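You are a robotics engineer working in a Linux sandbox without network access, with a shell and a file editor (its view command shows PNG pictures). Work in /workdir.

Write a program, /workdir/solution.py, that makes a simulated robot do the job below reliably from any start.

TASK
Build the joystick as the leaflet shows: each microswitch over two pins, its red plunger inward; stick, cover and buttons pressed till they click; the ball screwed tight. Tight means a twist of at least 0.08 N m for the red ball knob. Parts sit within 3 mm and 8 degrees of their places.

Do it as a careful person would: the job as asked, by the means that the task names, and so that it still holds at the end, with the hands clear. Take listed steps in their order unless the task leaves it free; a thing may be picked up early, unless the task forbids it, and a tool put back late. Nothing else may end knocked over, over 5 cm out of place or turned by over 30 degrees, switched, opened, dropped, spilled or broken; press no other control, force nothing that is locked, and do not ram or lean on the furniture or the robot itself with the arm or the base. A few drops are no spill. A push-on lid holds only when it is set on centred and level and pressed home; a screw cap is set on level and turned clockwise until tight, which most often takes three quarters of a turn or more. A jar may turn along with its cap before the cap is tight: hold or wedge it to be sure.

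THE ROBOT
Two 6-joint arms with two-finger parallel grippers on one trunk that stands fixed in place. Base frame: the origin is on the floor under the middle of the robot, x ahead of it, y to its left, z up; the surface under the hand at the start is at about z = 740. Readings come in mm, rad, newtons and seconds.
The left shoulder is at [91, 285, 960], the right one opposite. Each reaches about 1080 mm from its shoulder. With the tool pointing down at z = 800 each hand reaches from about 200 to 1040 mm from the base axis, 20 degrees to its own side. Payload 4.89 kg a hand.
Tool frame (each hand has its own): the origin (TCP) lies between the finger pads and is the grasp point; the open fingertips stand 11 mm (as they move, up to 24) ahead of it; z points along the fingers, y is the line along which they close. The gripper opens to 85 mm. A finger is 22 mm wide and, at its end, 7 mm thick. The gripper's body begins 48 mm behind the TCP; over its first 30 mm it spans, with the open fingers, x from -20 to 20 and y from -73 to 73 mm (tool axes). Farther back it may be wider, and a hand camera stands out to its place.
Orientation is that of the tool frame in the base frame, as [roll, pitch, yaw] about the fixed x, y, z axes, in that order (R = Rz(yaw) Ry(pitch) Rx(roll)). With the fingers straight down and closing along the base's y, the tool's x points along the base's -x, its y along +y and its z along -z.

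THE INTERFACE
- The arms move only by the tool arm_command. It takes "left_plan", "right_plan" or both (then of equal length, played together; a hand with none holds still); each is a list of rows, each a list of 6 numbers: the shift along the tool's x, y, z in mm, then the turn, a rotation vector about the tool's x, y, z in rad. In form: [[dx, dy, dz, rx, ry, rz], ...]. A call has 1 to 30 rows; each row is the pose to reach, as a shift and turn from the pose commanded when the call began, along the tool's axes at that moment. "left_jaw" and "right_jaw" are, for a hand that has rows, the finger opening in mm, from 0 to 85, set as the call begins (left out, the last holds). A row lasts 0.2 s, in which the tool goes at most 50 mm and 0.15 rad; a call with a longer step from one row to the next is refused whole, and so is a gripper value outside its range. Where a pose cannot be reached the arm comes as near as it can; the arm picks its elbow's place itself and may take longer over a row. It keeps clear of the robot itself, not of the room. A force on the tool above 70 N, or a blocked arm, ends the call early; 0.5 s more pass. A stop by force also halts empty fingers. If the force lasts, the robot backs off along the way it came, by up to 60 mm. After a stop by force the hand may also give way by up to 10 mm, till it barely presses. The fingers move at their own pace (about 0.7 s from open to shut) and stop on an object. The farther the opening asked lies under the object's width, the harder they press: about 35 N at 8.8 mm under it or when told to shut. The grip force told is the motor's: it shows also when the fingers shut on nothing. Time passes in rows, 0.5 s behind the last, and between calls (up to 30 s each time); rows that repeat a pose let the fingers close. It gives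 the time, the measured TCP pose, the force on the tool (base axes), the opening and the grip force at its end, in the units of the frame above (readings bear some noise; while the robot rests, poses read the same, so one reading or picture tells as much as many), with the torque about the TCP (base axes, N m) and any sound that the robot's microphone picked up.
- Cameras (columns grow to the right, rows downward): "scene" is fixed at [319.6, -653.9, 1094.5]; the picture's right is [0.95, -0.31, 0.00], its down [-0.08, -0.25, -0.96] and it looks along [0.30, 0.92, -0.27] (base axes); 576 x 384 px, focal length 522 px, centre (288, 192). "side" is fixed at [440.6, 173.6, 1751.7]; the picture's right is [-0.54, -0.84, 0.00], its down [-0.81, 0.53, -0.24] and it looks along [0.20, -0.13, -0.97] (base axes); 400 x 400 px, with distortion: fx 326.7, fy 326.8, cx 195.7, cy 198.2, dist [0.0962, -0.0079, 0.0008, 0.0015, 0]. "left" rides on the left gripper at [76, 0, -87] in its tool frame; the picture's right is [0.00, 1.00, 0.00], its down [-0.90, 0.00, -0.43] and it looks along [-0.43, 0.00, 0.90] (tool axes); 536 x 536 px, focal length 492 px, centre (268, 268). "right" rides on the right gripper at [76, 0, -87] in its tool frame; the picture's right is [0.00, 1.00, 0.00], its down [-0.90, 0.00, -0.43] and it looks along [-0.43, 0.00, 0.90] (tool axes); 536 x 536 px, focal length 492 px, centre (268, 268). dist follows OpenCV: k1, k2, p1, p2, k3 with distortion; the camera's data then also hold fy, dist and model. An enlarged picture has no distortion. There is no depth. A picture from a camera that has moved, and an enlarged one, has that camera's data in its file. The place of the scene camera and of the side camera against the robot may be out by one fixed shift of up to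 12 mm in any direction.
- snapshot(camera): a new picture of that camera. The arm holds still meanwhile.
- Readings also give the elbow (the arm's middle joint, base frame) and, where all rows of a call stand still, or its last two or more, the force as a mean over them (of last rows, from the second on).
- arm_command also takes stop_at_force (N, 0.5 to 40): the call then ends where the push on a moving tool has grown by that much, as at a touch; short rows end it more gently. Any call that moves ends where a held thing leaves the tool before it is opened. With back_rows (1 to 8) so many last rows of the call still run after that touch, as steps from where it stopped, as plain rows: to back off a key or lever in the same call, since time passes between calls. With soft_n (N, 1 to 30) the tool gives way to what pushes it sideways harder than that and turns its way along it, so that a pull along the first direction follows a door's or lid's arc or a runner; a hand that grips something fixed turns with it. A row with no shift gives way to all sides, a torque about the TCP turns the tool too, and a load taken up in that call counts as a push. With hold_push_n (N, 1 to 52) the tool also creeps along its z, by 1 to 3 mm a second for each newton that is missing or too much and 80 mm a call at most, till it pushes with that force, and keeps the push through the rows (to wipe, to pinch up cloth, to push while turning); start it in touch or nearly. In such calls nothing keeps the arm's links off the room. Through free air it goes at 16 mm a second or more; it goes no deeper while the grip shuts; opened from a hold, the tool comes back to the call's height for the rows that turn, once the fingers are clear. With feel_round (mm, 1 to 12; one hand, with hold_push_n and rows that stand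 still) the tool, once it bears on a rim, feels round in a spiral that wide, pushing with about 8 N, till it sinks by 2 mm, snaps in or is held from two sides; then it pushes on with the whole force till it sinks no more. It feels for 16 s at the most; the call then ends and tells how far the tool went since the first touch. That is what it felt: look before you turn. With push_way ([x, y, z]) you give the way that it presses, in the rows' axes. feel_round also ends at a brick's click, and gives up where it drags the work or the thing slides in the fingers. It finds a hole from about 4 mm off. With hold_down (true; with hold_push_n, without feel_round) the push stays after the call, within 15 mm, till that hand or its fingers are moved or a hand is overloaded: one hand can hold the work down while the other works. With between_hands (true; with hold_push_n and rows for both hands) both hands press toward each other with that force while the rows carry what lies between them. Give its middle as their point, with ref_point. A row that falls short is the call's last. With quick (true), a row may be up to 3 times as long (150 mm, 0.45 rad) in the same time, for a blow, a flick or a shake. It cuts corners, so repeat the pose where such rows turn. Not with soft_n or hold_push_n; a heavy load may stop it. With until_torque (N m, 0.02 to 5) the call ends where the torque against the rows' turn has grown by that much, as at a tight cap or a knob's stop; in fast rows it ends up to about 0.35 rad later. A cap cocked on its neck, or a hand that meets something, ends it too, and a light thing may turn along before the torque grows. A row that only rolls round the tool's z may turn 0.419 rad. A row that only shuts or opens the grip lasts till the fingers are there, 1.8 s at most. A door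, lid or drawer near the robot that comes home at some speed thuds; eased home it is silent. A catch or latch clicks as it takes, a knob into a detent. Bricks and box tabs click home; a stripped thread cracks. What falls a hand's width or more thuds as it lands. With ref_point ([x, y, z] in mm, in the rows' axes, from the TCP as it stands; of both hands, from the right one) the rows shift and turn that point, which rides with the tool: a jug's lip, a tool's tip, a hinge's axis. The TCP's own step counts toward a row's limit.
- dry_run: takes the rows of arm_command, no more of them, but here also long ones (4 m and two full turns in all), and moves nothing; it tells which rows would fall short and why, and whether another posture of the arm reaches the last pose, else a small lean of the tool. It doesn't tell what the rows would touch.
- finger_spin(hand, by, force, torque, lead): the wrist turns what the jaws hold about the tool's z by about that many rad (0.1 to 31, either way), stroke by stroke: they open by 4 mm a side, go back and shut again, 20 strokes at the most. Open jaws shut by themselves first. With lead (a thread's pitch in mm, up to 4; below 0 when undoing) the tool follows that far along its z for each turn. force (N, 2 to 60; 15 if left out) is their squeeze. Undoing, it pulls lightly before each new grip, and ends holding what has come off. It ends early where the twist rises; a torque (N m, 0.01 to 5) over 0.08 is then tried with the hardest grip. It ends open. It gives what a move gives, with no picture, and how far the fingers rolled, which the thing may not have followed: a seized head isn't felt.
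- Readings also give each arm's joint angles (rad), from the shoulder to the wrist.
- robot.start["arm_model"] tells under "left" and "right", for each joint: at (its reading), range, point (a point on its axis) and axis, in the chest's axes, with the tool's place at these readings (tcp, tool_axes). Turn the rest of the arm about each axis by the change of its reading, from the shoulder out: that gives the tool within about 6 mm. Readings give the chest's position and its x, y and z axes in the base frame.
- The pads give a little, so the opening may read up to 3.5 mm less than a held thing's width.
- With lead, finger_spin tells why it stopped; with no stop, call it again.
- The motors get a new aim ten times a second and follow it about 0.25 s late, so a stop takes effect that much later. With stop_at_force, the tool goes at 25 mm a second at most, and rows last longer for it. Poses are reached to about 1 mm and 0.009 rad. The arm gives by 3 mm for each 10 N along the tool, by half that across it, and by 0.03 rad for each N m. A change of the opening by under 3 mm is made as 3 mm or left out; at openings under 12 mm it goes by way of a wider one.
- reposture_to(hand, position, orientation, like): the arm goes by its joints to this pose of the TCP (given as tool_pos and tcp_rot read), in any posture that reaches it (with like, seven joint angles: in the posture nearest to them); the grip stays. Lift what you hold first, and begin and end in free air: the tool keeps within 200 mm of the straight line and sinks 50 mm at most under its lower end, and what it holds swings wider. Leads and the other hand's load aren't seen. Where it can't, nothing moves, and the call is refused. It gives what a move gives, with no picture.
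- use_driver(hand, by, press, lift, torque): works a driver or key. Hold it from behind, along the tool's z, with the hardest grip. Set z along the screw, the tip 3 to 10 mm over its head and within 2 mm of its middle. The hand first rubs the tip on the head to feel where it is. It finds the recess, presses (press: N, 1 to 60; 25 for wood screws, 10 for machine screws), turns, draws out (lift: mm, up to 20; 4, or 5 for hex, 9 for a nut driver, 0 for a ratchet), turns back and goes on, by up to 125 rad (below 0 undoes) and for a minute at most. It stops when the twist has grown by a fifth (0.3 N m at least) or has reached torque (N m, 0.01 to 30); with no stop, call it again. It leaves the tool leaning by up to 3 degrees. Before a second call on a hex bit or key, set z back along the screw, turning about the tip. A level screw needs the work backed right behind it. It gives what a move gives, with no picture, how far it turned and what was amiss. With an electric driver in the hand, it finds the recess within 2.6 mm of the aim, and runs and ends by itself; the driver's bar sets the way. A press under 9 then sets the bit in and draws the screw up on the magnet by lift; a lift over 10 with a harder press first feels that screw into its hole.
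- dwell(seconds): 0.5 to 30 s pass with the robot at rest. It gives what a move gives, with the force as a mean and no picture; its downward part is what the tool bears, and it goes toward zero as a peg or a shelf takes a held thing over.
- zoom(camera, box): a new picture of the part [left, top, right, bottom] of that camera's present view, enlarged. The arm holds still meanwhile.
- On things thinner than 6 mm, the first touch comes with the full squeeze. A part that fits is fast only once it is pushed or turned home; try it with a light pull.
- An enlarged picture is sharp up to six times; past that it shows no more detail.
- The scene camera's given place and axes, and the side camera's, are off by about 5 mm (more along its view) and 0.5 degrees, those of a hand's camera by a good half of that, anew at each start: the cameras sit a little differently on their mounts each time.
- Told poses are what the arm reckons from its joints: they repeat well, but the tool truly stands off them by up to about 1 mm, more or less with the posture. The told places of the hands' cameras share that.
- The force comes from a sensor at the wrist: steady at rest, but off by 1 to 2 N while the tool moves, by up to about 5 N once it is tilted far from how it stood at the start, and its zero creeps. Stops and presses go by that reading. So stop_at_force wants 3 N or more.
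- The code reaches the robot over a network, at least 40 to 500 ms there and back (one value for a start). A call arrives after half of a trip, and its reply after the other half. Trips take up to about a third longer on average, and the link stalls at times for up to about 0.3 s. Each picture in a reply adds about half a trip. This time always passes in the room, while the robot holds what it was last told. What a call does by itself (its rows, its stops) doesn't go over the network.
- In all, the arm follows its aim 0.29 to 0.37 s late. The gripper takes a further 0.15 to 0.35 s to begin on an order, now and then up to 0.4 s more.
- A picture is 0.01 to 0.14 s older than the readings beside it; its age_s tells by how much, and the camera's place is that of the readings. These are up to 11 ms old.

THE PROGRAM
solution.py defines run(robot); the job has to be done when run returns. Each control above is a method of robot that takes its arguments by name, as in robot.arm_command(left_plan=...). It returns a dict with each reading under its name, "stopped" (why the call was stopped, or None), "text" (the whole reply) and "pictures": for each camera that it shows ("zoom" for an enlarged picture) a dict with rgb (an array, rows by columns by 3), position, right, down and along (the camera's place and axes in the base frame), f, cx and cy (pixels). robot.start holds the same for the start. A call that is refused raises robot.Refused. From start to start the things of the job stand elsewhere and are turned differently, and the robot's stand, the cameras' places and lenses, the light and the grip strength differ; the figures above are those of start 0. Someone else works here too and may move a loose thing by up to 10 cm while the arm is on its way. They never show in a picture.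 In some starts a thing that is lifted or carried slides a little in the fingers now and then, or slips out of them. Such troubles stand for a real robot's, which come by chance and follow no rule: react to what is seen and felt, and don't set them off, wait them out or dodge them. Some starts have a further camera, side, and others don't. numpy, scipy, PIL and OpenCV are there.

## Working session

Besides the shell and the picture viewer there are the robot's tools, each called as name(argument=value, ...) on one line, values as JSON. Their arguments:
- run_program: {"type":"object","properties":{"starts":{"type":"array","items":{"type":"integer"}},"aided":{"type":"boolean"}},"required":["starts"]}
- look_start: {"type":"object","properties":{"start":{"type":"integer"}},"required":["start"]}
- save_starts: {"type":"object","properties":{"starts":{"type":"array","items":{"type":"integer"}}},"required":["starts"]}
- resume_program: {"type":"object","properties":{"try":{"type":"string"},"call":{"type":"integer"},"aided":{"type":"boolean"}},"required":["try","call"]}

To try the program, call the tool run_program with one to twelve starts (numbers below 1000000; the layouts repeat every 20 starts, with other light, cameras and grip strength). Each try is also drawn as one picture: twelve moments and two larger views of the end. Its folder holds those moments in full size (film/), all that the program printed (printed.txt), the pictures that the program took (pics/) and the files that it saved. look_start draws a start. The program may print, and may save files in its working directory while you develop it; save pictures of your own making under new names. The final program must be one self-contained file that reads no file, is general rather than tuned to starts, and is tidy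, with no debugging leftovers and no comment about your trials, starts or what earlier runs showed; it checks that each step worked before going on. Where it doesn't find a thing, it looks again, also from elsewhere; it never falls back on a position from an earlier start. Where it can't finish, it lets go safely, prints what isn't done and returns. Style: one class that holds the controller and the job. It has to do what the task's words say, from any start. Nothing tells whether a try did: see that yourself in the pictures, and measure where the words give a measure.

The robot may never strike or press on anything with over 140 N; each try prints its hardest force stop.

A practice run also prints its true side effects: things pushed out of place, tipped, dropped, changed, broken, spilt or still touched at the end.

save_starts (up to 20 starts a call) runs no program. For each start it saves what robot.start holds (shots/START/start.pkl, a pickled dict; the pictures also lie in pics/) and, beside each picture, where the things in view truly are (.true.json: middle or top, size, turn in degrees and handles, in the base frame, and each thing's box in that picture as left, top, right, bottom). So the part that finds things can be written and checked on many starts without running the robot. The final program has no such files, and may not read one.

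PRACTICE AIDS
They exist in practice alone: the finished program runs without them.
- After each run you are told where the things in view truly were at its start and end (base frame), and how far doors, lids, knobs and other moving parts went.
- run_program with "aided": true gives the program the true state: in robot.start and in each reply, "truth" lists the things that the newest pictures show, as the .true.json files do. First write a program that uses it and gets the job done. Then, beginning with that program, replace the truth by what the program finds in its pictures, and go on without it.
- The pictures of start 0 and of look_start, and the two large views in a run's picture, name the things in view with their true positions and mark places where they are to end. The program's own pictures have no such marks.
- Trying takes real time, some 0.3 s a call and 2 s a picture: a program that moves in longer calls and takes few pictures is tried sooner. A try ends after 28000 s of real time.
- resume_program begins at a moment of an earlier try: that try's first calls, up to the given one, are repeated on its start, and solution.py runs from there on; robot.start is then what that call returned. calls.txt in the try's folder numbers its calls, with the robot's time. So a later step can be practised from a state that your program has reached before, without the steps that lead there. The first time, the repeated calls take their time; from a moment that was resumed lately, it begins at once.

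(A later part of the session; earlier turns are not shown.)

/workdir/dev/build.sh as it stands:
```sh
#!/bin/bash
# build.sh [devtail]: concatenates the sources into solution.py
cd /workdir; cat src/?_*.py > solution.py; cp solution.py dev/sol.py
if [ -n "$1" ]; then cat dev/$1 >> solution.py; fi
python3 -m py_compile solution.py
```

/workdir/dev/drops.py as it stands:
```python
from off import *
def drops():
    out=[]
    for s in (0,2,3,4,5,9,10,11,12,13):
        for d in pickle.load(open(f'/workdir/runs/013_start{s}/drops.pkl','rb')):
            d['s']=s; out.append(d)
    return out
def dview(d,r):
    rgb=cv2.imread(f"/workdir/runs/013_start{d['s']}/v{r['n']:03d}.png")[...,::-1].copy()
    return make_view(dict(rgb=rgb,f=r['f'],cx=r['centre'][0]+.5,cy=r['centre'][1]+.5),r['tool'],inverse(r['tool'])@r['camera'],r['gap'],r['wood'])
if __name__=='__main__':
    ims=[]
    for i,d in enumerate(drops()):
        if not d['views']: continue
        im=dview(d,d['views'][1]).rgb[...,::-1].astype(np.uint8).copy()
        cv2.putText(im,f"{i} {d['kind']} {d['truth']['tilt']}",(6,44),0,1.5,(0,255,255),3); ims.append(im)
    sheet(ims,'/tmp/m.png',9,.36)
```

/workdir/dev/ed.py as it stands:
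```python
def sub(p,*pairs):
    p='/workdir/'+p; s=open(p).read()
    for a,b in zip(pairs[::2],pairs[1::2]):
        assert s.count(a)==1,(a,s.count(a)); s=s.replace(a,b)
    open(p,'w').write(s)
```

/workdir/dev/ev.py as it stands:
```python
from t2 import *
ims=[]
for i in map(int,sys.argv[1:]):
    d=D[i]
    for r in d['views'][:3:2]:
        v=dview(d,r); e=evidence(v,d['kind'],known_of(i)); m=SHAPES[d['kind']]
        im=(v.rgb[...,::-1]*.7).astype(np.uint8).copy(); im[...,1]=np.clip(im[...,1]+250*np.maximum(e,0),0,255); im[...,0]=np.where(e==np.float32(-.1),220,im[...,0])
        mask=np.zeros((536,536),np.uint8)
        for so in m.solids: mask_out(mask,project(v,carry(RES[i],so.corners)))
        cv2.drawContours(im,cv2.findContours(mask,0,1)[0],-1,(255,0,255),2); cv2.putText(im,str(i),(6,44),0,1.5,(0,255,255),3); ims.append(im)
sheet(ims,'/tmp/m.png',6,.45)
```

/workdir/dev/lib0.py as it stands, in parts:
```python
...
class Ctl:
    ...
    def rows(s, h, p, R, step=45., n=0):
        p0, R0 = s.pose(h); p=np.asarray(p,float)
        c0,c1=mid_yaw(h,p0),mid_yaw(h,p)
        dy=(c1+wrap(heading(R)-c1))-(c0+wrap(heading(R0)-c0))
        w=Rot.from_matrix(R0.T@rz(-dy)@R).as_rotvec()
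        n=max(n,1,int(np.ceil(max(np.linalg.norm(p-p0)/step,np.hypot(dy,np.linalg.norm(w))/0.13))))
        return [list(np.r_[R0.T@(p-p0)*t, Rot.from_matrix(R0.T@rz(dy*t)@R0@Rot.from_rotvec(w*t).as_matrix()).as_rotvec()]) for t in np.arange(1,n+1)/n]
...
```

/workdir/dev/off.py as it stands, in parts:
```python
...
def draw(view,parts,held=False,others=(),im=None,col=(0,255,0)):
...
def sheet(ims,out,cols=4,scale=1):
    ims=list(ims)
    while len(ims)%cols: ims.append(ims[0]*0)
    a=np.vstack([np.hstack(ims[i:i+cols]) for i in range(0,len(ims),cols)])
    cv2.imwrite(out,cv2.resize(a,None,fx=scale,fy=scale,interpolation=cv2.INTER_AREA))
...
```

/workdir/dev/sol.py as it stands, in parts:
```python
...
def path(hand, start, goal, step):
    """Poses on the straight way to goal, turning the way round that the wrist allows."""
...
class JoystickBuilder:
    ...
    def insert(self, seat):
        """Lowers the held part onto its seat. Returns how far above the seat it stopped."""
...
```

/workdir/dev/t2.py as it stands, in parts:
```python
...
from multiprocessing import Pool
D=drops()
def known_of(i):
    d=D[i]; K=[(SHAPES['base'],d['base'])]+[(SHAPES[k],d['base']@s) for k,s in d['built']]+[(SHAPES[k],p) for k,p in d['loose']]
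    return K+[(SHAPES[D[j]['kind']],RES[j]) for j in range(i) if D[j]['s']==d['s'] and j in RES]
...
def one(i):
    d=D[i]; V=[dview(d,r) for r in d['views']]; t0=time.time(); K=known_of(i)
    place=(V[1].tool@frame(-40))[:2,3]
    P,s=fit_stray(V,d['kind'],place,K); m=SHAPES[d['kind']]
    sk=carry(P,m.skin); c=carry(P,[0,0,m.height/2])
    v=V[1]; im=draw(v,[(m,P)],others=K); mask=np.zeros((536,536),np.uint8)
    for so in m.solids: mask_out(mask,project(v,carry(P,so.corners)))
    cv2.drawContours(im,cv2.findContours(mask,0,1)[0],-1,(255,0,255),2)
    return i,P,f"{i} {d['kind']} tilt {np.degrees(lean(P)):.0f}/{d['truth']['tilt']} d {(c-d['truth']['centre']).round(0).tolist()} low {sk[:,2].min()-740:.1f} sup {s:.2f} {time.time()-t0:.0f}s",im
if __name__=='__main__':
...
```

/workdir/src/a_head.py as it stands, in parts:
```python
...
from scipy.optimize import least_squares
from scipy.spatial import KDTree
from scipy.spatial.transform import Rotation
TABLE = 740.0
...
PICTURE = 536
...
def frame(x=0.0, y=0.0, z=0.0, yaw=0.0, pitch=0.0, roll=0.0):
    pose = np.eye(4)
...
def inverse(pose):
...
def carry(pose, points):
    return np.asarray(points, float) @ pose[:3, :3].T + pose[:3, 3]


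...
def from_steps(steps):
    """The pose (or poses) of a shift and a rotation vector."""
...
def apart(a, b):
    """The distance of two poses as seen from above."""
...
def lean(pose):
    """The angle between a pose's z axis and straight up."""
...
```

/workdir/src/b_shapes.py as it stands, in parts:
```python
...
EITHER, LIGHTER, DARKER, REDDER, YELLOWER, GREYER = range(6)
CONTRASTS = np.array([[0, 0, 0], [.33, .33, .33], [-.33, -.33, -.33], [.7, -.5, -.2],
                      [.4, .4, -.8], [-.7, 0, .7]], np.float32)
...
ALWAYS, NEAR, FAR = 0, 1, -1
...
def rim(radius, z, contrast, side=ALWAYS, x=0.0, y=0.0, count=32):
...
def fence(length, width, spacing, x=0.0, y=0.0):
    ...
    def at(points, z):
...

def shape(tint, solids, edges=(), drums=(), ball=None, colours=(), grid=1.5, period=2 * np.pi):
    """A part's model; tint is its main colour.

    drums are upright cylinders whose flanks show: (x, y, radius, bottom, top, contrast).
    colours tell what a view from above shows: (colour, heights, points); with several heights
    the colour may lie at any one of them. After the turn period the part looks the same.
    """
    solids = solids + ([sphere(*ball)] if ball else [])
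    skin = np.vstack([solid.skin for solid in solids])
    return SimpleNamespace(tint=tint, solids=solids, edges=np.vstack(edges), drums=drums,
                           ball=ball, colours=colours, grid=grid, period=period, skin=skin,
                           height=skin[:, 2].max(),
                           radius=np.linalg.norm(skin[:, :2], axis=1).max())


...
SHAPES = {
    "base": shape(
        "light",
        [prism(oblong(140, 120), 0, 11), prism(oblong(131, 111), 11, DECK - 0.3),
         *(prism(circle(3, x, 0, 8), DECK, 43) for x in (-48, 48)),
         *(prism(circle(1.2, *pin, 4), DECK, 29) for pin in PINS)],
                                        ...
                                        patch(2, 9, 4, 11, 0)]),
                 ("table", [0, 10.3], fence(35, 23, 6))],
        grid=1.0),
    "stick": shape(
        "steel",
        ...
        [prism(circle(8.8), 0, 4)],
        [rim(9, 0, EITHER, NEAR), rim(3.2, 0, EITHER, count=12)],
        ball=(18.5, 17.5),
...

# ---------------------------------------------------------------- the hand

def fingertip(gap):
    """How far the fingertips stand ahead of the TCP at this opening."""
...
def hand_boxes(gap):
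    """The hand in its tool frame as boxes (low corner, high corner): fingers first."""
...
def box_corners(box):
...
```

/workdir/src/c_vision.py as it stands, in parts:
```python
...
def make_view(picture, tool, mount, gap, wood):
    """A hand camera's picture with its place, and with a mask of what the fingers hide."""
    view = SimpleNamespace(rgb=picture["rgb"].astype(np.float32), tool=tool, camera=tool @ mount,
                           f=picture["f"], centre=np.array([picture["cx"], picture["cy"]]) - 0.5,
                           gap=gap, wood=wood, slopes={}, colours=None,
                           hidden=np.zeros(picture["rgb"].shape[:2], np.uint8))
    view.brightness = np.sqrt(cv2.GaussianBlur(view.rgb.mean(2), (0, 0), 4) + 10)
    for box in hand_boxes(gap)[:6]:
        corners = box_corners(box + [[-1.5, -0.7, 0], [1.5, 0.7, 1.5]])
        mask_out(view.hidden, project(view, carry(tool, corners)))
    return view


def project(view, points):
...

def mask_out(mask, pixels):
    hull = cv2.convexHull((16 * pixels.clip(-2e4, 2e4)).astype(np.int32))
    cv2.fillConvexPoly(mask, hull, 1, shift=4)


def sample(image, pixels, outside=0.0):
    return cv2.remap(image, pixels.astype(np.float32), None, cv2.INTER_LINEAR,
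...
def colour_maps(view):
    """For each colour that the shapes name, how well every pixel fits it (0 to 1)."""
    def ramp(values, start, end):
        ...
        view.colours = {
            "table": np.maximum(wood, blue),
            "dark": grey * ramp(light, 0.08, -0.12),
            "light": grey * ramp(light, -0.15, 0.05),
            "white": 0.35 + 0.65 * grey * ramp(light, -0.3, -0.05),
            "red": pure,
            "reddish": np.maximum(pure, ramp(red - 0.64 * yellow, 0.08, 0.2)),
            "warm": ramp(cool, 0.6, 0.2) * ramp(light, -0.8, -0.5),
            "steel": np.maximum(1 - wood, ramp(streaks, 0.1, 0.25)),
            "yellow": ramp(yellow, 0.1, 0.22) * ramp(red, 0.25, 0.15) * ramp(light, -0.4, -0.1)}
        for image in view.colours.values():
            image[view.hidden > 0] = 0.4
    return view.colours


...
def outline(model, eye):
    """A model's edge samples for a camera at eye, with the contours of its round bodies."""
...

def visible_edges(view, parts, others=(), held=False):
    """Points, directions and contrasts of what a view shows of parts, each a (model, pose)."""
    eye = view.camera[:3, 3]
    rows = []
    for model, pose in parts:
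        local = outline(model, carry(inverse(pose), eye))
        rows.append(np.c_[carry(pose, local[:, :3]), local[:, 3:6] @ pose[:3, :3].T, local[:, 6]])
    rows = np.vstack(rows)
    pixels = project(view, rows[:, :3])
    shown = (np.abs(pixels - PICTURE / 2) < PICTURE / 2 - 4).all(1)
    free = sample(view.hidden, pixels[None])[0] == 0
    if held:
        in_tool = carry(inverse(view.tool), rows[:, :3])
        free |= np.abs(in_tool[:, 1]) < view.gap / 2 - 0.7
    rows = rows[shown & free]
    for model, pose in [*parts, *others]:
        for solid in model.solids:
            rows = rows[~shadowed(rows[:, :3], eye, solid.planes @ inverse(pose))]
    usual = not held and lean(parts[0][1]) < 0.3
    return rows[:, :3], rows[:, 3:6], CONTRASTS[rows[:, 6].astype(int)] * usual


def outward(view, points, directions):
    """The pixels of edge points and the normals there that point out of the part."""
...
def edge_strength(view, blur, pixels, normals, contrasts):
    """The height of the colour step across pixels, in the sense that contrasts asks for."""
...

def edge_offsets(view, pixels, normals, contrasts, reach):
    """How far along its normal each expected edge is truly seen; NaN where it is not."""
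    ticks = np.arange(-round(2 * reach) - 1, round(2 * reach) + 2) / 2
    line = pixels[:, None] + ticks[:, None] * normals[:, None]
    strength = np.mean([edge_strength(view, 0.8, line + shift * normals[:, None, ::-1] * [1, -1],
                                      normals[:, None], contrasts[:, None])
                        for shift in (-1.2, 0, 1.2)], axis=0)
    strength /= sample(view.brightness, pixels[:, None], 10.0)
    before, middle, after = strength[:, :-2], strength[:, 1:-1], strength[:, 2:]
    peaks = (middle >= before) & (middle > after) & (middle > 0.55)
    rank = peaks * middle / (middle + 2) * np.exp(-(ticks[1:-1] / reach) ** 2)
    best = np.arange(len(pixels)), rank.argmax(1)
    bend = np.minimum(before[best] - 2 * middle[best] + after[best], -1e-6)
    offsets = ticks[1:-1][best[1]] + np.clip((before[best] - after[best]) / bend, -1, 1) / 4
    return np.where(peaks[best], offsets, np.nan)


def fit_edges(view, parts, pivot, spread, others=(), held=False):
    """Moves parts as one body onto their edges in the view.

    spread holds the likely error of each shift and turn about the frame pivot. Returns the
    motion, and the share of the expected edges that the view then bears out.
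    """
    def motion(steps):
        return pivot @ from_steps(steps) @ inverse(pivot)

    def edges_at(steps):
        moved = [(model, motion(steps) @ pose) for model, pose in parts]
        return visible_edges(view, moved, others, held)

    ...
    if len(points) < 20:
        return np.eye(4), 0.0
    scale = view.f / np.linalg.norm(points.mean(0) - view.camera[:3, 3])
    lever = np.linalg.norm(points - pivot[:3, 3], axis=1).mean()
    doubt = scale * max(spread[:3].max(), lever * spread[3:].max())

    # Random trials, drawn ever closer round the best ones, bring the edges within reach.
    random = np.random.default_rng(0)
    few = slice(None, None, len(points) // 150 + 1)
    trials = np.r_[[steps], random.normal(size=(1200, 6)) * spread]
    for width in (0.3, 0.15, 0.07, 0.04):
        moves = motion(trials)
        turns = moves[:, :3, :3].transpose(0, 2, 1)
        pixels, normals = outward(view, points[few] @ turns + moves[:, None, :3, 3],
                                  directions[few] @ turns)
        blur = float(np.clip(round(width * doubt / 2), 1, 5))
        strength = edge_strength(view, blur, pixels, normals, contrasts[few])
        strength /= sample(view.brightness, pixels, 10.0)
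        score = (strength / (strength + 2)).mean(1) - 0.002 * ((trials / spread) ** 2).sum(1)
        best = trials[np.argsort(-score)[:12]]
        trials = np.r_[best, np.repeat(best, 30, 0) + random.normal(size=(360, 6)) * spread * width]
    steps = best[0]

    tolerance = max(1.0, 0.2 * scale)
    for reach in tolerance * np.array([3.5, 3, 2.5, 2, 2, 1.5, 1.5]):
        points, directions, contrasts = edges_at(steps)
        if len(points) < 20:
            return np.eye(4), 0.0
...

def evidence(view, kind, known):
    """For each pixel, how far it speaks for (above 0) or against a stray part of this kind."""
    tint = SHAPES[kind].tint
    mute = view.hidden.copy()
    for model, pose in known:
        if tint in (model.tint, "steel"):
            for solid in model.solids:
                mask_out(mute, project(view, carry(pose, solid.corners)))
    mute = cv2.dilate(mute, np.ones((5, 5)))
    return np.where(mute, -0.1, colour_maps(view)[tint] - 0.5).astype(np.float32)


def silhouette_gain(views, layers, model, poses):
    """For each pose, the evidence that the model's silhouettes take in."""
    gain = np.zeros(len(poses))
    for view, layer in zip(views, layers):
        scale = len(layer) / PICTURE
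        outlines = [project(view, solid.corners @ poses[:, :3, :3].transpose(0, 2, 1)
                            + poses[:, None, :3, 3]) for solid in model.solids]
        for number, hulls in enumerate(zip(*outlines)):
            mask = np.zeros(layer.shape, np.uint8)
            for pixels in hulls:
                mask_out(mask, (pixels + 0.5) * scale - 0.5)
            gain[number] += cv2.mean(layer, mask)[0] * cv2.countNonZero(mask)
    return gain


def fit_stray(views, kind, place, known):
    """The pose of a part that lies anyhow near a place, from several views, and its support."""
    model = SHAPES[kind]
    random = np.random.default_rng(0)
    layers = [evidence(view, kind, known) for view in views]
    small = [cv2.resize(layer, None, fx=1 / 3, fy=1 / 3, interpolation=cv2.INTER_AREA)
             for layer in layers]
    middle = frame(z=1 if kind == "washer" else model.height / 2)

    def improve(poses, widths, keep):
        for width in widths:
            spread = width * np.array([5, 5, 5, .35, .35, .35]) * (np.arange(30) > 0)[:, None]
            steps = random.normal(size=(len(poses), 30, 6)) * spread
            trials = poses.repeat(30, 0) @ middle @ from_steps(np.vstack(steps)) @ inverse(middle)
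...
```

View /tmp/m.png

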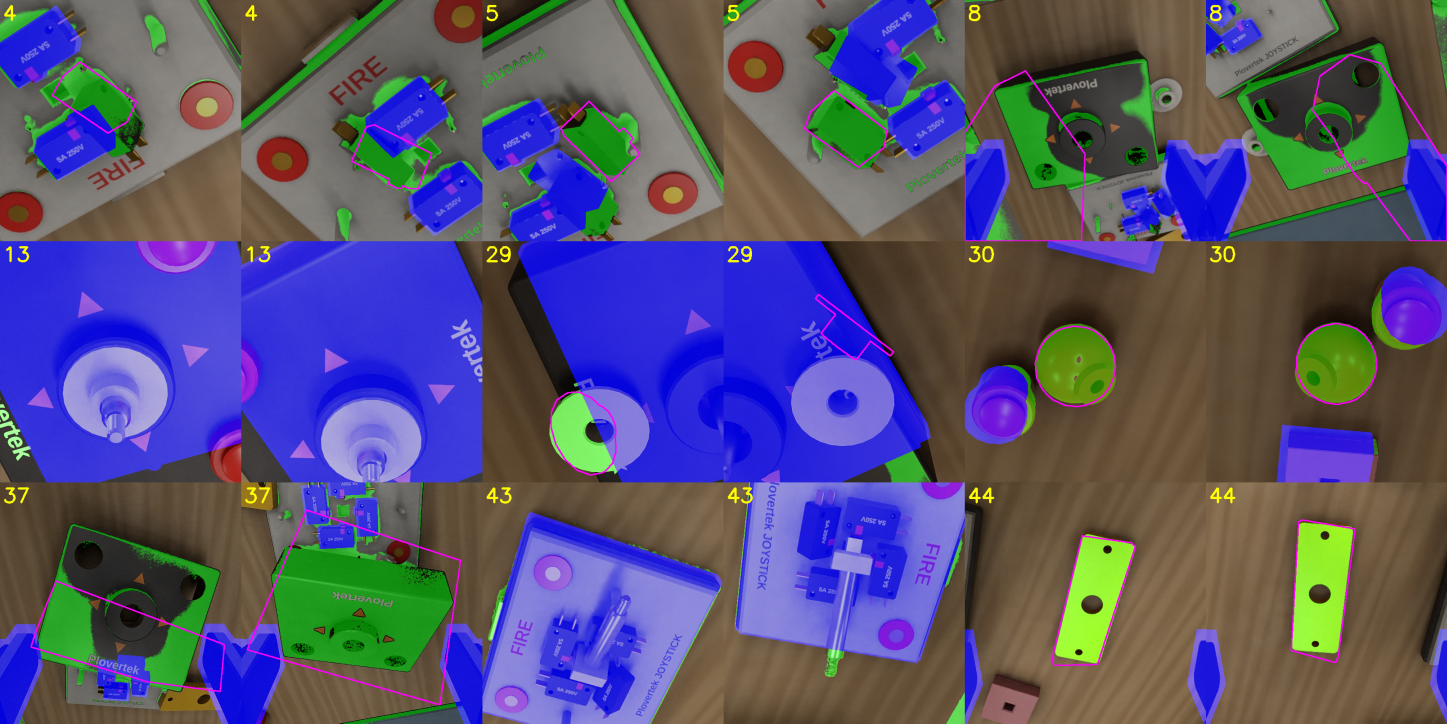

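```bash
cd /workdir; python3 - <<'E'
import sys; sys.path.insert(0,'dev')
from ed import sub
s=open('src/c_vision.py').read()
s=s[:s.index('def evidence(')]+'''def evidence(view, kind, known):
    """For each pixel, how far it speaks for (above 0) or against a stray part of this kind."""
    tint, colours = SHAPES[kind].tint, colour_maps(view)
    mute, usual = view.hidden.copy(), colours["table"].copy()
    for model, pose in known:
        mask = silhouette(PICTURE, [project(view, carry(pose, s.corners)) for s in model.solids])
        mask = cv2.dilate(mask, np.ones((3, 3))) > 0
        mute[mask], usual[mask] = model.tint == tint, colours[model.tint][mask]
    match = np.maximum(1 - usual, colours["steel"]) if kind in SHINY else colours[tint]
    return np.where(mute | view.hidden, 0, match - 0.5).astype(np.float32)


def silhouette(size, clouds):
    """A mask of the convex hulls of these clouds of pixels."""
    mask = np.zeros((size, size), np.uint8)
    for pixels in clouds:
        hull = cv2.convexHull((16 * pixels.clip(-2e4, 2e4)).astype(np.int32))
        cv2.fillConvexPoly(mask, hull, 1, shift=4)
    return mask


def colour_score(view, layer, model, poses):
    """For each pose, how much of the evidence in layer the model's silhouette takes in."""
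    scale = len(layer) / PICTURE
    clouds = [(project(view, carry(poses, s.corners)) + 0.5) * scale - 0.5 for s in model.solids]
    masks = (silhouette(len(layer), pixels) for pixels in zip(*clouds))
    gain = np.array([cv2.mean(layer, mask)[0] * cv2.countNonZero(mask) for mask in masks])
    distance = np.linalg.norm(poses[:, :3, 3] - view.camera[:3, 3], axis=1)
    score = gain / (0.5 * model.area * (scale * view.f / distance) ** 2)
    for colour, points in model.marks:
        score += 0.15 * sample(colour_maps(view)[colour], project(view, carry(poses, points))).sum(1)
    return score


def edge_score(view, model, poses, blur, known):
    """For each of some poses close to the first, how much of the model's edges the view shows."""
    points, directions, contrasts = visible_edges(view, [(model, poses[0])], known, plain=True)
    if not len(points):
        return np.zeros(len(poses))
    shown = edge_match(view, poses @ inverse(poses[0]), points, directions, contrasts, blur)
    return (shown - 0.25) * (len(points) / len(model.edges)) ** 0.5


def overlap(model, poses, known):
    """For each pose, how deep the model reaches into the table or the known things."""
    points = carry(poses, model.skin[::len(model.skin) // 80 + 1])
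    depth = TABLE - points[..., 2].min(1)
    for other, pose in known:
        if apart(pose, poses[0]) < other.radius + model.radius + model.height:
            for solid in other.solids:
                planes = solid.planes @ inverse(pose)
                inside = -(points @ planes[:, :3].T + planes[:, 3]).max(2)
                depth = np.maximum(depth, inside.max(1))
    return np.maximum(depth - 1, 0)


def fit_stray(views, kind, place, known):
    """The pose of a part that lies anyhow near a place, from several views, and its support.

    A crowd of random poses is thinned out and improved step by step.
    """
    model = SHAPES[kind]
    random = np.random.default_rng(0)
    layers = [cv2.resize(evidence(view, kind, known), None, fx=1 / 3, fy=1 / 3,
                         interpolation=cv2.INTER_AREA) for view in views]
    middle = frame(z=1 if kind == "washer" else model.height / 2)
    solid = [] if kind in ("plate", "cover") else [k for k in known if k[0].tint != "steel"]
    turn = min(0.35, 9 / max(model.radius, model.height / 2))

    def colours(poses):
        scores = [colour_score(view, layer, model, poses) for view, layer in zip(views, layers)]
        return np.mean(scores, axis=0) - 0.03 * overlap(model, poses, solid)

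    def improve(pose, widths):
        for width in widths:
            steps = random.normal(size=(30, 6)) * width * [5, 5, 5, turn, turn, turn]
            steps[0] = 0
            trials = pose @ middle @ from_steps(steps) @ inverse(middle)
            blur = float(np.clip(round(8 * width), 1, 5))
            edges = [edge_score(view, model, trials, blur, known) for view in views]
            scores = colours(trials) + np.mean(edges, axis=0)
            pose = trials[scores.argmax()]
        return scores.max(), pose

    def thin_out(poses, widths, keep):
        results = sorted((improve(pose, widths) for pose in poses), key=lambda r: -r[0])
        return np.array([pose for _, pose in results[:keep]])

    spots = [*place, TABLE] + random.uniform([-40, -40, 3], [40, 40, 85], (100, 200, 3))
    weight = sum(sample(cv2.blur(layer, (9, 9)), project(view, spots) / 3)
                 for view, layer in zip(views, layers))
    spots = spots.reshape(-1, 3)[np.argsort(-weight.ravel())[:600]].repeat(5, 0)
    poses = from_steps(np.c_[spots, Rotation.random(len(spots), random).as_rotvec()])
    flips = from_steps(np.c_[np.zeros((4, 3)), np.pi * np.eye(4, 3)])
    if kind in ("plate", "cover"):
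        poses = np.array([frame(*spot, *random.uniform(-1, 1, 3) * [np.pi, 0.3, 0.3])
                          for spot in spots])
        flips = flips[2:]
    poses = poses @ inverse(middle)
    poses = poses[np.argsort(-colours(poses))[:30]]
    poses = thin_out(poses, (1, 0.7, 0.5, 0.4), 10)
    poses = thin_out(poses, (0.7, 0.5, 0.3, 0.3, 0.2), 2)
    # Turned over, a part may cast much the same silhouettes.
    poses = np.vstack(poses[:, None] @ middle @ flips @ inverse(middle))
    poses = thin_out(poses, (0.5, 0.4, 0.3, 0.2, 0.15, 0.1), 3)
    pose = thin_out(poses, (0.2, 0.15, 0.1, 0.1, 0.07, 0.05, 0.04), 1)[0]
    spread = [0.5, 0.5, 0.5, 0.02, 0.02, 0.02]
    return pose, np.mean([fit_edges(view, [(model, pose)], pose, spread, known, plain=True)[1]
                          for view in views])
'''
open('src/c_vision.py','w').write(s)
sub('src/c_vision.py','''def mask_out(mask, pixels):
    hull = cv2.convexHull((16 * pixels.clip(-2e4, 2e4)).astype(np.int32))
    cv2.fillConvexPoly(mask, hull, 1, shift=4)


''','',
''',
                           hidden=np.zeros(picture["rgb"].shape[:2], np.uint8))''',')',
'''    for box in hand_boxes(gap)[:6]:
        corners = box_corners(box + [[-1.5, -0.7, 0], [1.5, 0.7, 1.5]])
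        mask_out(view.hidden, project(view, carry(tool, corners)))
''','''    fingers = hand_boxes(gap)[:6] + [[-1.5, -0.7, 0], [1.5, 0.7, 1.5]]
    view.hidden = silhouette(PICTURE, [project(view, carry(tool, box_corners(box)))
                                       for box in fingers])
''',
'np.maximum(1 - wood, ramp(streaks, 0.1, 0.25))','ramp(streaks, 0.1, 0.25)',
'def visible_edges(view, parts, others=(), held=False):','def visible_edges(view, parts, others=(), held=False, plain=False):',
'''    usual = not held and lean(parts[0][1]) < 0.3
    return rows[:, :3], rows[:, 3:6], CONTRASTS[rows[:, 6].astype(int)] * usual''',
'''    return rows[:, :3], rows[:, 3:6], CONTRASTS[rows[:, 6].astype(int)] * (not (held or plain))''',
'def fit_edges(view, parts, pivot, spread, others=(), held=False):','def fit_edges(view, parts, pivot, spread, others=(), held=False, plain=False):',
'return visible_edges(view, moved, others, held)','return visible_edges(view, moved, others, held, plain)',
'''def edge_offsets(''','''def edge_match(view, motions, points, directions, contrasts, blur):
    """For each motion of some edges, how plainly the view shows them there (0 to 1)."""
    few = slice(None, None, len(points) // 150 + 1)
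    pixels, normals = outward(view, carry(motions, points[few]),
                              directions[few] @ motions[:, :3, :3].transpose(0, 2, 1))
    strength = edge_strength(view, blur, pixels, normals, contrasts[few])
    strength /= sample(view.brightness, pixels, 10.0)
    return (strength / (strength + 2)).mean(1)


def edge_offsets(''',
'''    few = slice(None, None, len(points) // 150 + 1)
    trials =''','''    trials =''',
'''        moves = motion(trials)
        turns = moves[:, :3, :3].transpose(0, 2, 1)
        pixels, normals = outward(view, points[few] @ turns + moves[:, None, :3, 3],
                                  directions[few] @ turns)
        blur = float(np.clip(round(width * doubt / 2), 1, 5))
        strength = edge_strength(view, blur, pixels, normals, contrasts[few])
        strength /= sample(view.brightness, pixels, 10.0)
        score = (strength / (strength + 2)).mean(1) - 0.002 * ((trials / spread) ** 2).sum(1)
''','''        blur = float(np.clip(round(width * doubt / 2), 1, 5))
        score = edge_match(view, motion(trials), points, directions, contrasts, blur)
        score -= 0.002 * ((trials / spread) ** 2).sum(1)
''',
'(len(points) / len(model.edges)) ** 0.5','(len(points) / len(outline(model, np.array([50, 0, 200])))) ** 0.5')
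sub('src/a_head.py','''    return np.asarray(points, float) @ pose[:3, :3].T + pose[:3, 3]''',
'''    """Points as a pose, or each of a stack of poses, places them."""
    shift = pose[:, None, :3, 3] if pose.ndim == 3 else pose[:3, 3]
    return np.asarray(points, float) @ pose[..., :3, :3].swapaxes(-1, -2) + shift''',
'import KDTree','import ConvexHull, KDTree')
sub('src/b_shapes.py','ball=None, colours=(), grid=1.5, period=2 * np.pi):','ball=None, colours=(), marks=(), grid=1.5,\n          period=2 * np.pi):',
'''                           ball=ball, colours=colours, grid=grid, period=period, skin=skin,
                           height=skin[:, 2].max(),
''','''                           ball=ball, colours=colours, marks=marks, grid=grid, period=period,
                           skin=skin, height=skin[:, 2].max(), area=ConvexHull(skin).area / 4,
''',
'''                 ("table", [0, 10.3], fence(35, 23, 6))],
''','''                 ("table", [0, 10.3], fence(35, 23, 6))],
        marks=[("reddish", [[5.2, 6.2, 10.3], [6, 9.5, 5.2]])],
''',
'''

# ---------------------------------------------------------------- the hand''','''SHINY = ("stick", "cover")


# ---------------------------------------------------------------- the hand''')
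sub('dev/t2.py',"""mask=np.zeros((536,536),np.uint8)
    for so in m.solids: mask_out(mask,project(v,carry(P,so.corners)))""","mask=silhouette(536,[project(v,carry(P,so.corners)) for so in m.solids])")
sub('dev/ev.py',"""mask=np.zeros((536,536),np.uint8)
        for so in m.solids: mask_out(mask,project(v,carry(RES[i],so.corners)))""","mask=silhouette(536,[project(v,carry(RES[i],so.corners)) for so in m.solids])","np.float32(-.1)","0")
sub('dev/t2.py','''f"{i} {d['kind']} tilt {np.degrees(lean(P)):.0f}/{d['truth']['tilt']} d {(c-d['truth']['centre']).round(0).tolist()} low {sk[:,2].min()-740:.1f} sup {s:.2f} {time.time()-t0:.0f}s"''',
'''f"{i} {d['kind'][:4]} {np.degrees(lean(P)):.0f}/{d['truth']['tilt']} d{np.linalg.norm(c-d['truth']['centre']):.0f} s{s*100:.0f} {time.time()-t0:.0f}s"''')
E
dev/build.sh; cd dev; export OMP_NUM_THREADS=1; python3 t2.py 2>&1 | tail -3; python3 t2.py 2>&1 | tail -48 | paste - - - -
```

```text
45 cove 17/17 d1 s97 6s
46 butt 81/81 d0 s76 7s
48 wash 29/29 d1 s95 6s
0 butt 0/0 d2 s92 7s	1 butt 81/81 d2 s73 8s	2 wash 0/0 d2 s100 7s	3 ball 52/59 d1 s94 8s
4 swit 18/119 d12 s18 6s	5 swit 171/136 d4 s20 7s	6 stic 70/70 d1 s85 8s	7 plat 1/0 d1 s99 5s
8 cove 0/0 d1 s97 6s	9 butt 180/180 d1 s74 7s	10 butt 179/180 d1 s74 6s	11 wash 177/180 d1 s62 6s
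12 ball 3/86 d0 s76 9s	13 wash 0/0 d1 s88 6s	14 stic 105/119 d44 s33 7s	15 plat 14/14 d1 s99 5s
16 cove 13/13 d1 s98 6s	17 wash 0/0 d2 s100 6s	19 butt 81/81 d1 s73 8s	20 butt 135/134 d1 s66 8s
21 wash 0/0 d1 s100 5s	22 ball 1/84 d1 s82 8s	23 butt 81/81 d1 s73 7s	24 butt 179/180 d1 s79 7s
25 wash 0/0 d0 s96 6s	26 ball 61/61 d1 s98 8s	27 butt 1/0 d0 s96 6s	29 wash 179/180 d2 s75 7s
30 ball 2/148 d1 s72 9s	31 butt 180/180 d1 s73 7s	32 butt 1/0 d1 s94 7s	33 wash 1/0 d1 s99 7s
34 ball 57/100 d1 s77 8s	35 stic 96/118 d13 s41 7s	36 plat 12/12 d2 s100 5s	37 cove 20/20 d2 s99 5s
39 butt 81/82 d1 s77 6s	40 wash 179/180 d1 s68 6s	42 swit 42/43 d5 s94 4s	43 stic 71/71 d1 s89 6s
44 plat 1/0 d1 s100 5s	45 cove 16/17 d1 s97 5s	46 butt 81/81 d0 s76 6s	48 wash 29/29 d1 s95 4s
```

```bash
cd /workdir/dev; cat > cr.py <<'E'
from t2 import *
ims=[]
for a in sys.argv[1:]:
    i,j=map(int,a.split(':')); d=D[i]; v=dview(d,d['views'][j]); m=SHAPES[d['kind']]; P=RES[i]
    im=draw(v,[(m,P)],others=known_of(i)); u=project(v,np.array(d['truth']['centre'],float)).astype(int); h=170 if d['kind']=='stick' else 130
    im=cv2.copyMakeBorder(im,200,200,200,200,0)[u[1]+200-h:u[1]+200+h,u[0]+200-h:u[0]+200+h]; im=cv2.resize(im,(390,390),interpolation=cv2.INTER_CUBIC)
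    cv2.putText(im,a,(6,24),0,.8,(0,255,255),2); ims.append(im)
sheet(ims,'/tmp/m.png',min(4,len(ims)))
E
python3 cr.py 26:1 22:1 30:1 14:1 4:0 4:2 5:0 5:1
```

```text
(no output)
```

View /tmp/m.png

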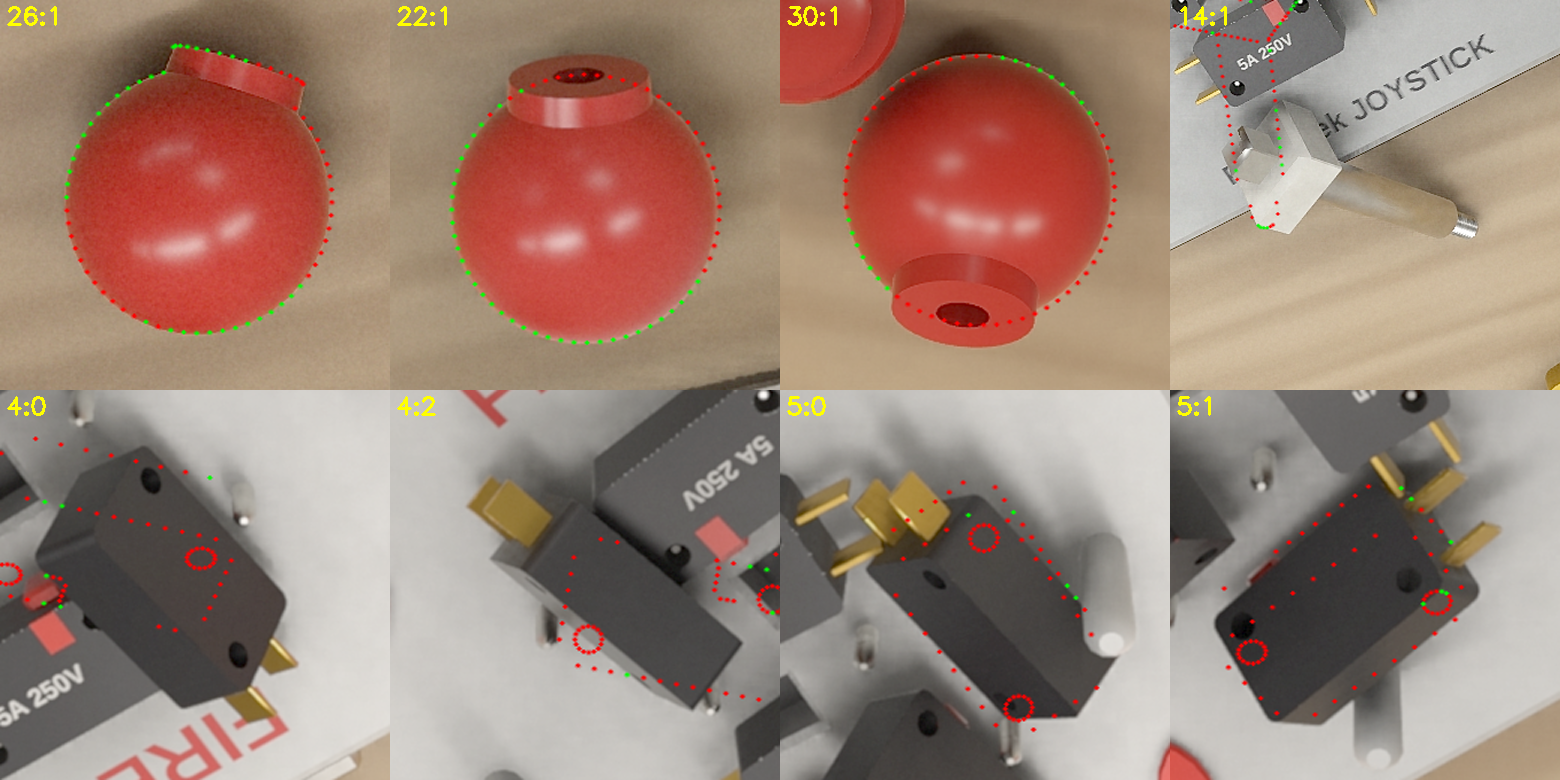

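```bash
cd /workdir; python3 - <<'E'
import sys; sys.path.insert(0,'dev')
from ed import sub
s=open('src/c_vision.py').read()
s=s[:s.index('def colour_score(')]+'''def colour_score(view, layer, model, poses):
    """For each pose, how much of the evidence in layer the model's silhouette takes in."""
    scale = len(layer) / PICTURE
    clouds = [(project(view, carry(poses, s.corners)) + 0.5) * scale - 0.5 for s in model.solids]
    masks = (silhouette(len(layer), pixels) for pixels in zip(*clouds))
    gain = np.array([cv2.mean(layer, mask)[0] * cv2.countNonZero(mask) for mask in masks])
    distance = np.linalg.norm(poses[:, :3, 3] - view.camera[:3, 3], axis=1)
    return gain / (0.5 * model.area * (scale * view.f / distance) ** 2)


def detail_score(view, model, poses, blur, known):
    """For poses close to the first one, how well the view shows the model's edges and marks."""
    points, directions, contrasts = visible_edges(view, [(model, poses[0])], known, plain=True)
    score = np.zeros(len(poses))
    if len(points):
        shown = edge_match(view, poses @ inverse(poses[0]), points, directions, contrasts, blur)
        score += (shown - 0.15) * len(points) / len(outline(model, np.array([50, 0, 200])))
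    for colour, marks in model.marks:
        score += 0.1 * sample(colour_maps(view)[colour], project(view, carry(poses, marks))).sum(1)
    return score


def overlap(model, poses, known):
    """For each pose, how deep the model reaches into the table or the known things."""
    points = carry(poses, model.skin[::len(model.skin) // 60 + 1])
    depth = TABLE - points[..., 2].min(1)
    for other, pose in known:
        local = carry(inverse(pose), points)
        for solid in other.solids:
            near = ((local > solid.corners.min(0)) & (local < solid.corners.max(0))).all(2)
            inside = -(local[near] @ solid.planes[:, :3].T + solid.planes[:, 3]).max(1)
            np.maximum.at(depth, np.nonzero(near)[0], inside)
    return np.maximum(depth - 1, 0)


def fit_stray(views, kind, place, known):
    """The pose of a part that lies anyhow near a place, from several views, and its support.

    A crowd of random poses is improved and thinned out: by colours first, then by details too.
    """
    model = SHAPES[kind]
    random = np.random.default_rng(SEED)
    layers = [cv2.resize(evidence(view, kind, known), None, fx=0.25, fy=0.25,
                         interpolation=cv2.INTER_AREA) for view in views]
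    known = [(other, pose) for other, pose in known
             if apart(pose, frame(*place)) < other.radius + model.radius + 50]
    flat = kind in ("plate", "cover")
    middle = frame(z={"washer": 1, "ball": 18.5}.get(kind, model.height / 2))
    turn = min(0.35, 9 / max(model.radius, model.height / 2))

    def score(poses, blur):
        total = -0.04 * overlap(model, poses, [] if flat else known)
        for view, layer in zip(views, layers):
            total += colour_score(view, layer, model, poses) / len(views)
            if blur:
                total += detail_score(view, model, poses, blur, known) / len(views)
        return total

    def improve(pose, widths, details):
        for width in widths:
            steps = random.normal(size=(24, 6)) * width * [5, 5, 5, turn, turn, turn]
            steps *= (random.random((24, 6)) < 0.6) * (np.arange(24) > 0)[:, None]
            trials = pose @ middle @ from_steps(steps) @ inverse(middle)
            scores = score(trials, details * float(np.clip(round(8 * width), 1, 5)))
            pose = trials[scores.argmax()]
        return scores.max(), pose

    def thin_out(poses, widths, keep, details=True):
        results = sorted((improve(pose, widths, details) for pose in poses), key=lambda r: -r[0])
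        LOG.append([round(r[0], 2) for r in results[:4]])
        return np.array([pose for _, pose in results[:keep]])

    def scatter(spots, keep):
        angles = random.uniform(-1, 1, (len(spots), 3)) * ([0.3, 0.3, np.pi] if flat else np.pi)
        turns = Rotation.from_euler("xyz", angles).as_rotvec()
        poses = from_steps(np.c_[spots, turns]) @ inverse(middle)
        return poses[np.argsort(-score(poses, 0))[:keep]]

    spots = [*place, TABLE] + random.uniform([-40, -40, 3], [40, 40, 85], (100, 200, 3))
    weight = sum(sample(cv2.blur(layer, (7, 7)), project(view, spots) / 4)
                 for view, layer in zip(views, layers))
    spots = spots.reshape(-1, 3)[np.argsort(-weight.ravel())[:800]]
    poses = thin_out(scatter(spots.repeat(4, 0), 40), (1, 0.8, 0.6, 0.5, 0.4), 10, False)
    poses = thin_out(poses, (0.5, 0.3, 0.3, 0.2), 6, False)
    spots = (poses @ middle)[:3, :3, 3].repeat(600, 0)
    poses = thin_out([*poses, *scatter(spots, 24)], (0.6, 0.4, 0.3, 0.3), 8)
    poses = thin_out(poses, (0.4, 0.3, 0.2, 0.2), 2)
    # Turned over, a part may cast much the same silhouettes.
    flips = from_steps(np.c_[np.zeros((4, 3)), np.pi * np.eye(4, 3)])[2 * flat:]
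    poses = np.vstack(poses[:, None] @ middle @ flips @ inverse(middle))
    poses = thin_out(poses, (0.5, 0.3, 0.2, 0.2, 0.15, 0.1), 3)
    pose = thin_out(poses, (0.2, 0.15, 0.1, 0.1, 0.07, 0.05, 0.04), 1)[0]
    spread = [0.5, 0.5, 0.5, 0.02, 0.02, 0.02]
    return pose, np.mean([fit_edges(view, [(model, pose)], pose, spread, known, plain=True)[1]
                          for view in views])
SEED = 0; LOG = []
'''
open('src/c_vision.py','w').write(s)
sub('src/b_shapes.py','''marks=[("reddish", [[5.2, 6.2, 10.3], [6, 9.5, 5.2]])],''','''marks=[("reddish", [[5.2, 6.2, 10.3], [6, 9.5, 5.2]]),
               ("yellow", [[-17.5, -4, 5.2], [-17.5, 4, 5.2]])],''',
'[rim(9, 0, EITHER, NEAR), rim(3.2, 0, EITHER, count=12)]','[rim(9, 0, EITHER, NEAR), rim(3.2, 0, EITHER, count=20)]')
sub('dev/t2.py','''{time.time()-t0:.0f}s"''','''{time.time()-t0:.0f}s {sol.LOG[-1][0]}"''','D=drops()','import os; sol.SEED=int(os.environ.get("SEED",0))\nD=drops()')
E
dev/build.sh; cd dev; export OMP_NUM_THREADS=1; for s in 0 1; do SEED=$s python3 t2.py switch stick ball 2>&1 | tail -48 | paste - - - -; done
```

```text
3 ball 53/59 d1 s92 7s 1.32	4 swit 5/119 d10 s22 5s 1.01	5 swit 136/136 d3 s91 5s 1.36	6 stic 69/70 d1 s85 7s 1.15
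12 ball 2/86 d0 s74 9s 1.26	14 stic 56/119 d57 s29 7s 0.33	22 ball 0/84 d1 s80 6s 1.27	26 ball 62/61 d1 s98 8s 1.37
30 ball 0/148 d1 s74 7s 1.25	34 ball 49/100 d1 s80 7s 1.27	35 stic 106/118 d13 s29 6s 0.55	42 swit 42/43 d4 s95 5s 1.45
43 stic 70/71 d1 s89 7s 0.98			
3 ball 51/59 d1 s89 7s 1.32	4 swit 11/119 d10 s20 5s 1.0	5 swit 138/136 d4 s91 5s 1.37	6 stic 70/70 d1 s84 7s 1.15
12 ball 1/86 d0 s75 8s 1.26	14 stic 102/119 d42 s33 6s 0.3	22 ball 1/84 d1 s81 6s 1.27	26 ball 61/61 d1 s97 8s 1.38
30 ball 1/148 d1 s74 6s 1.25	34 ball 50/100 d1 s80 7s 1.27	35 stic 104/118 d13 s31 6s 0.56	42 swit 43/43 d4 s94 5s 1.45
43 stic 71/71 d1 s89 6s 0.99			
```

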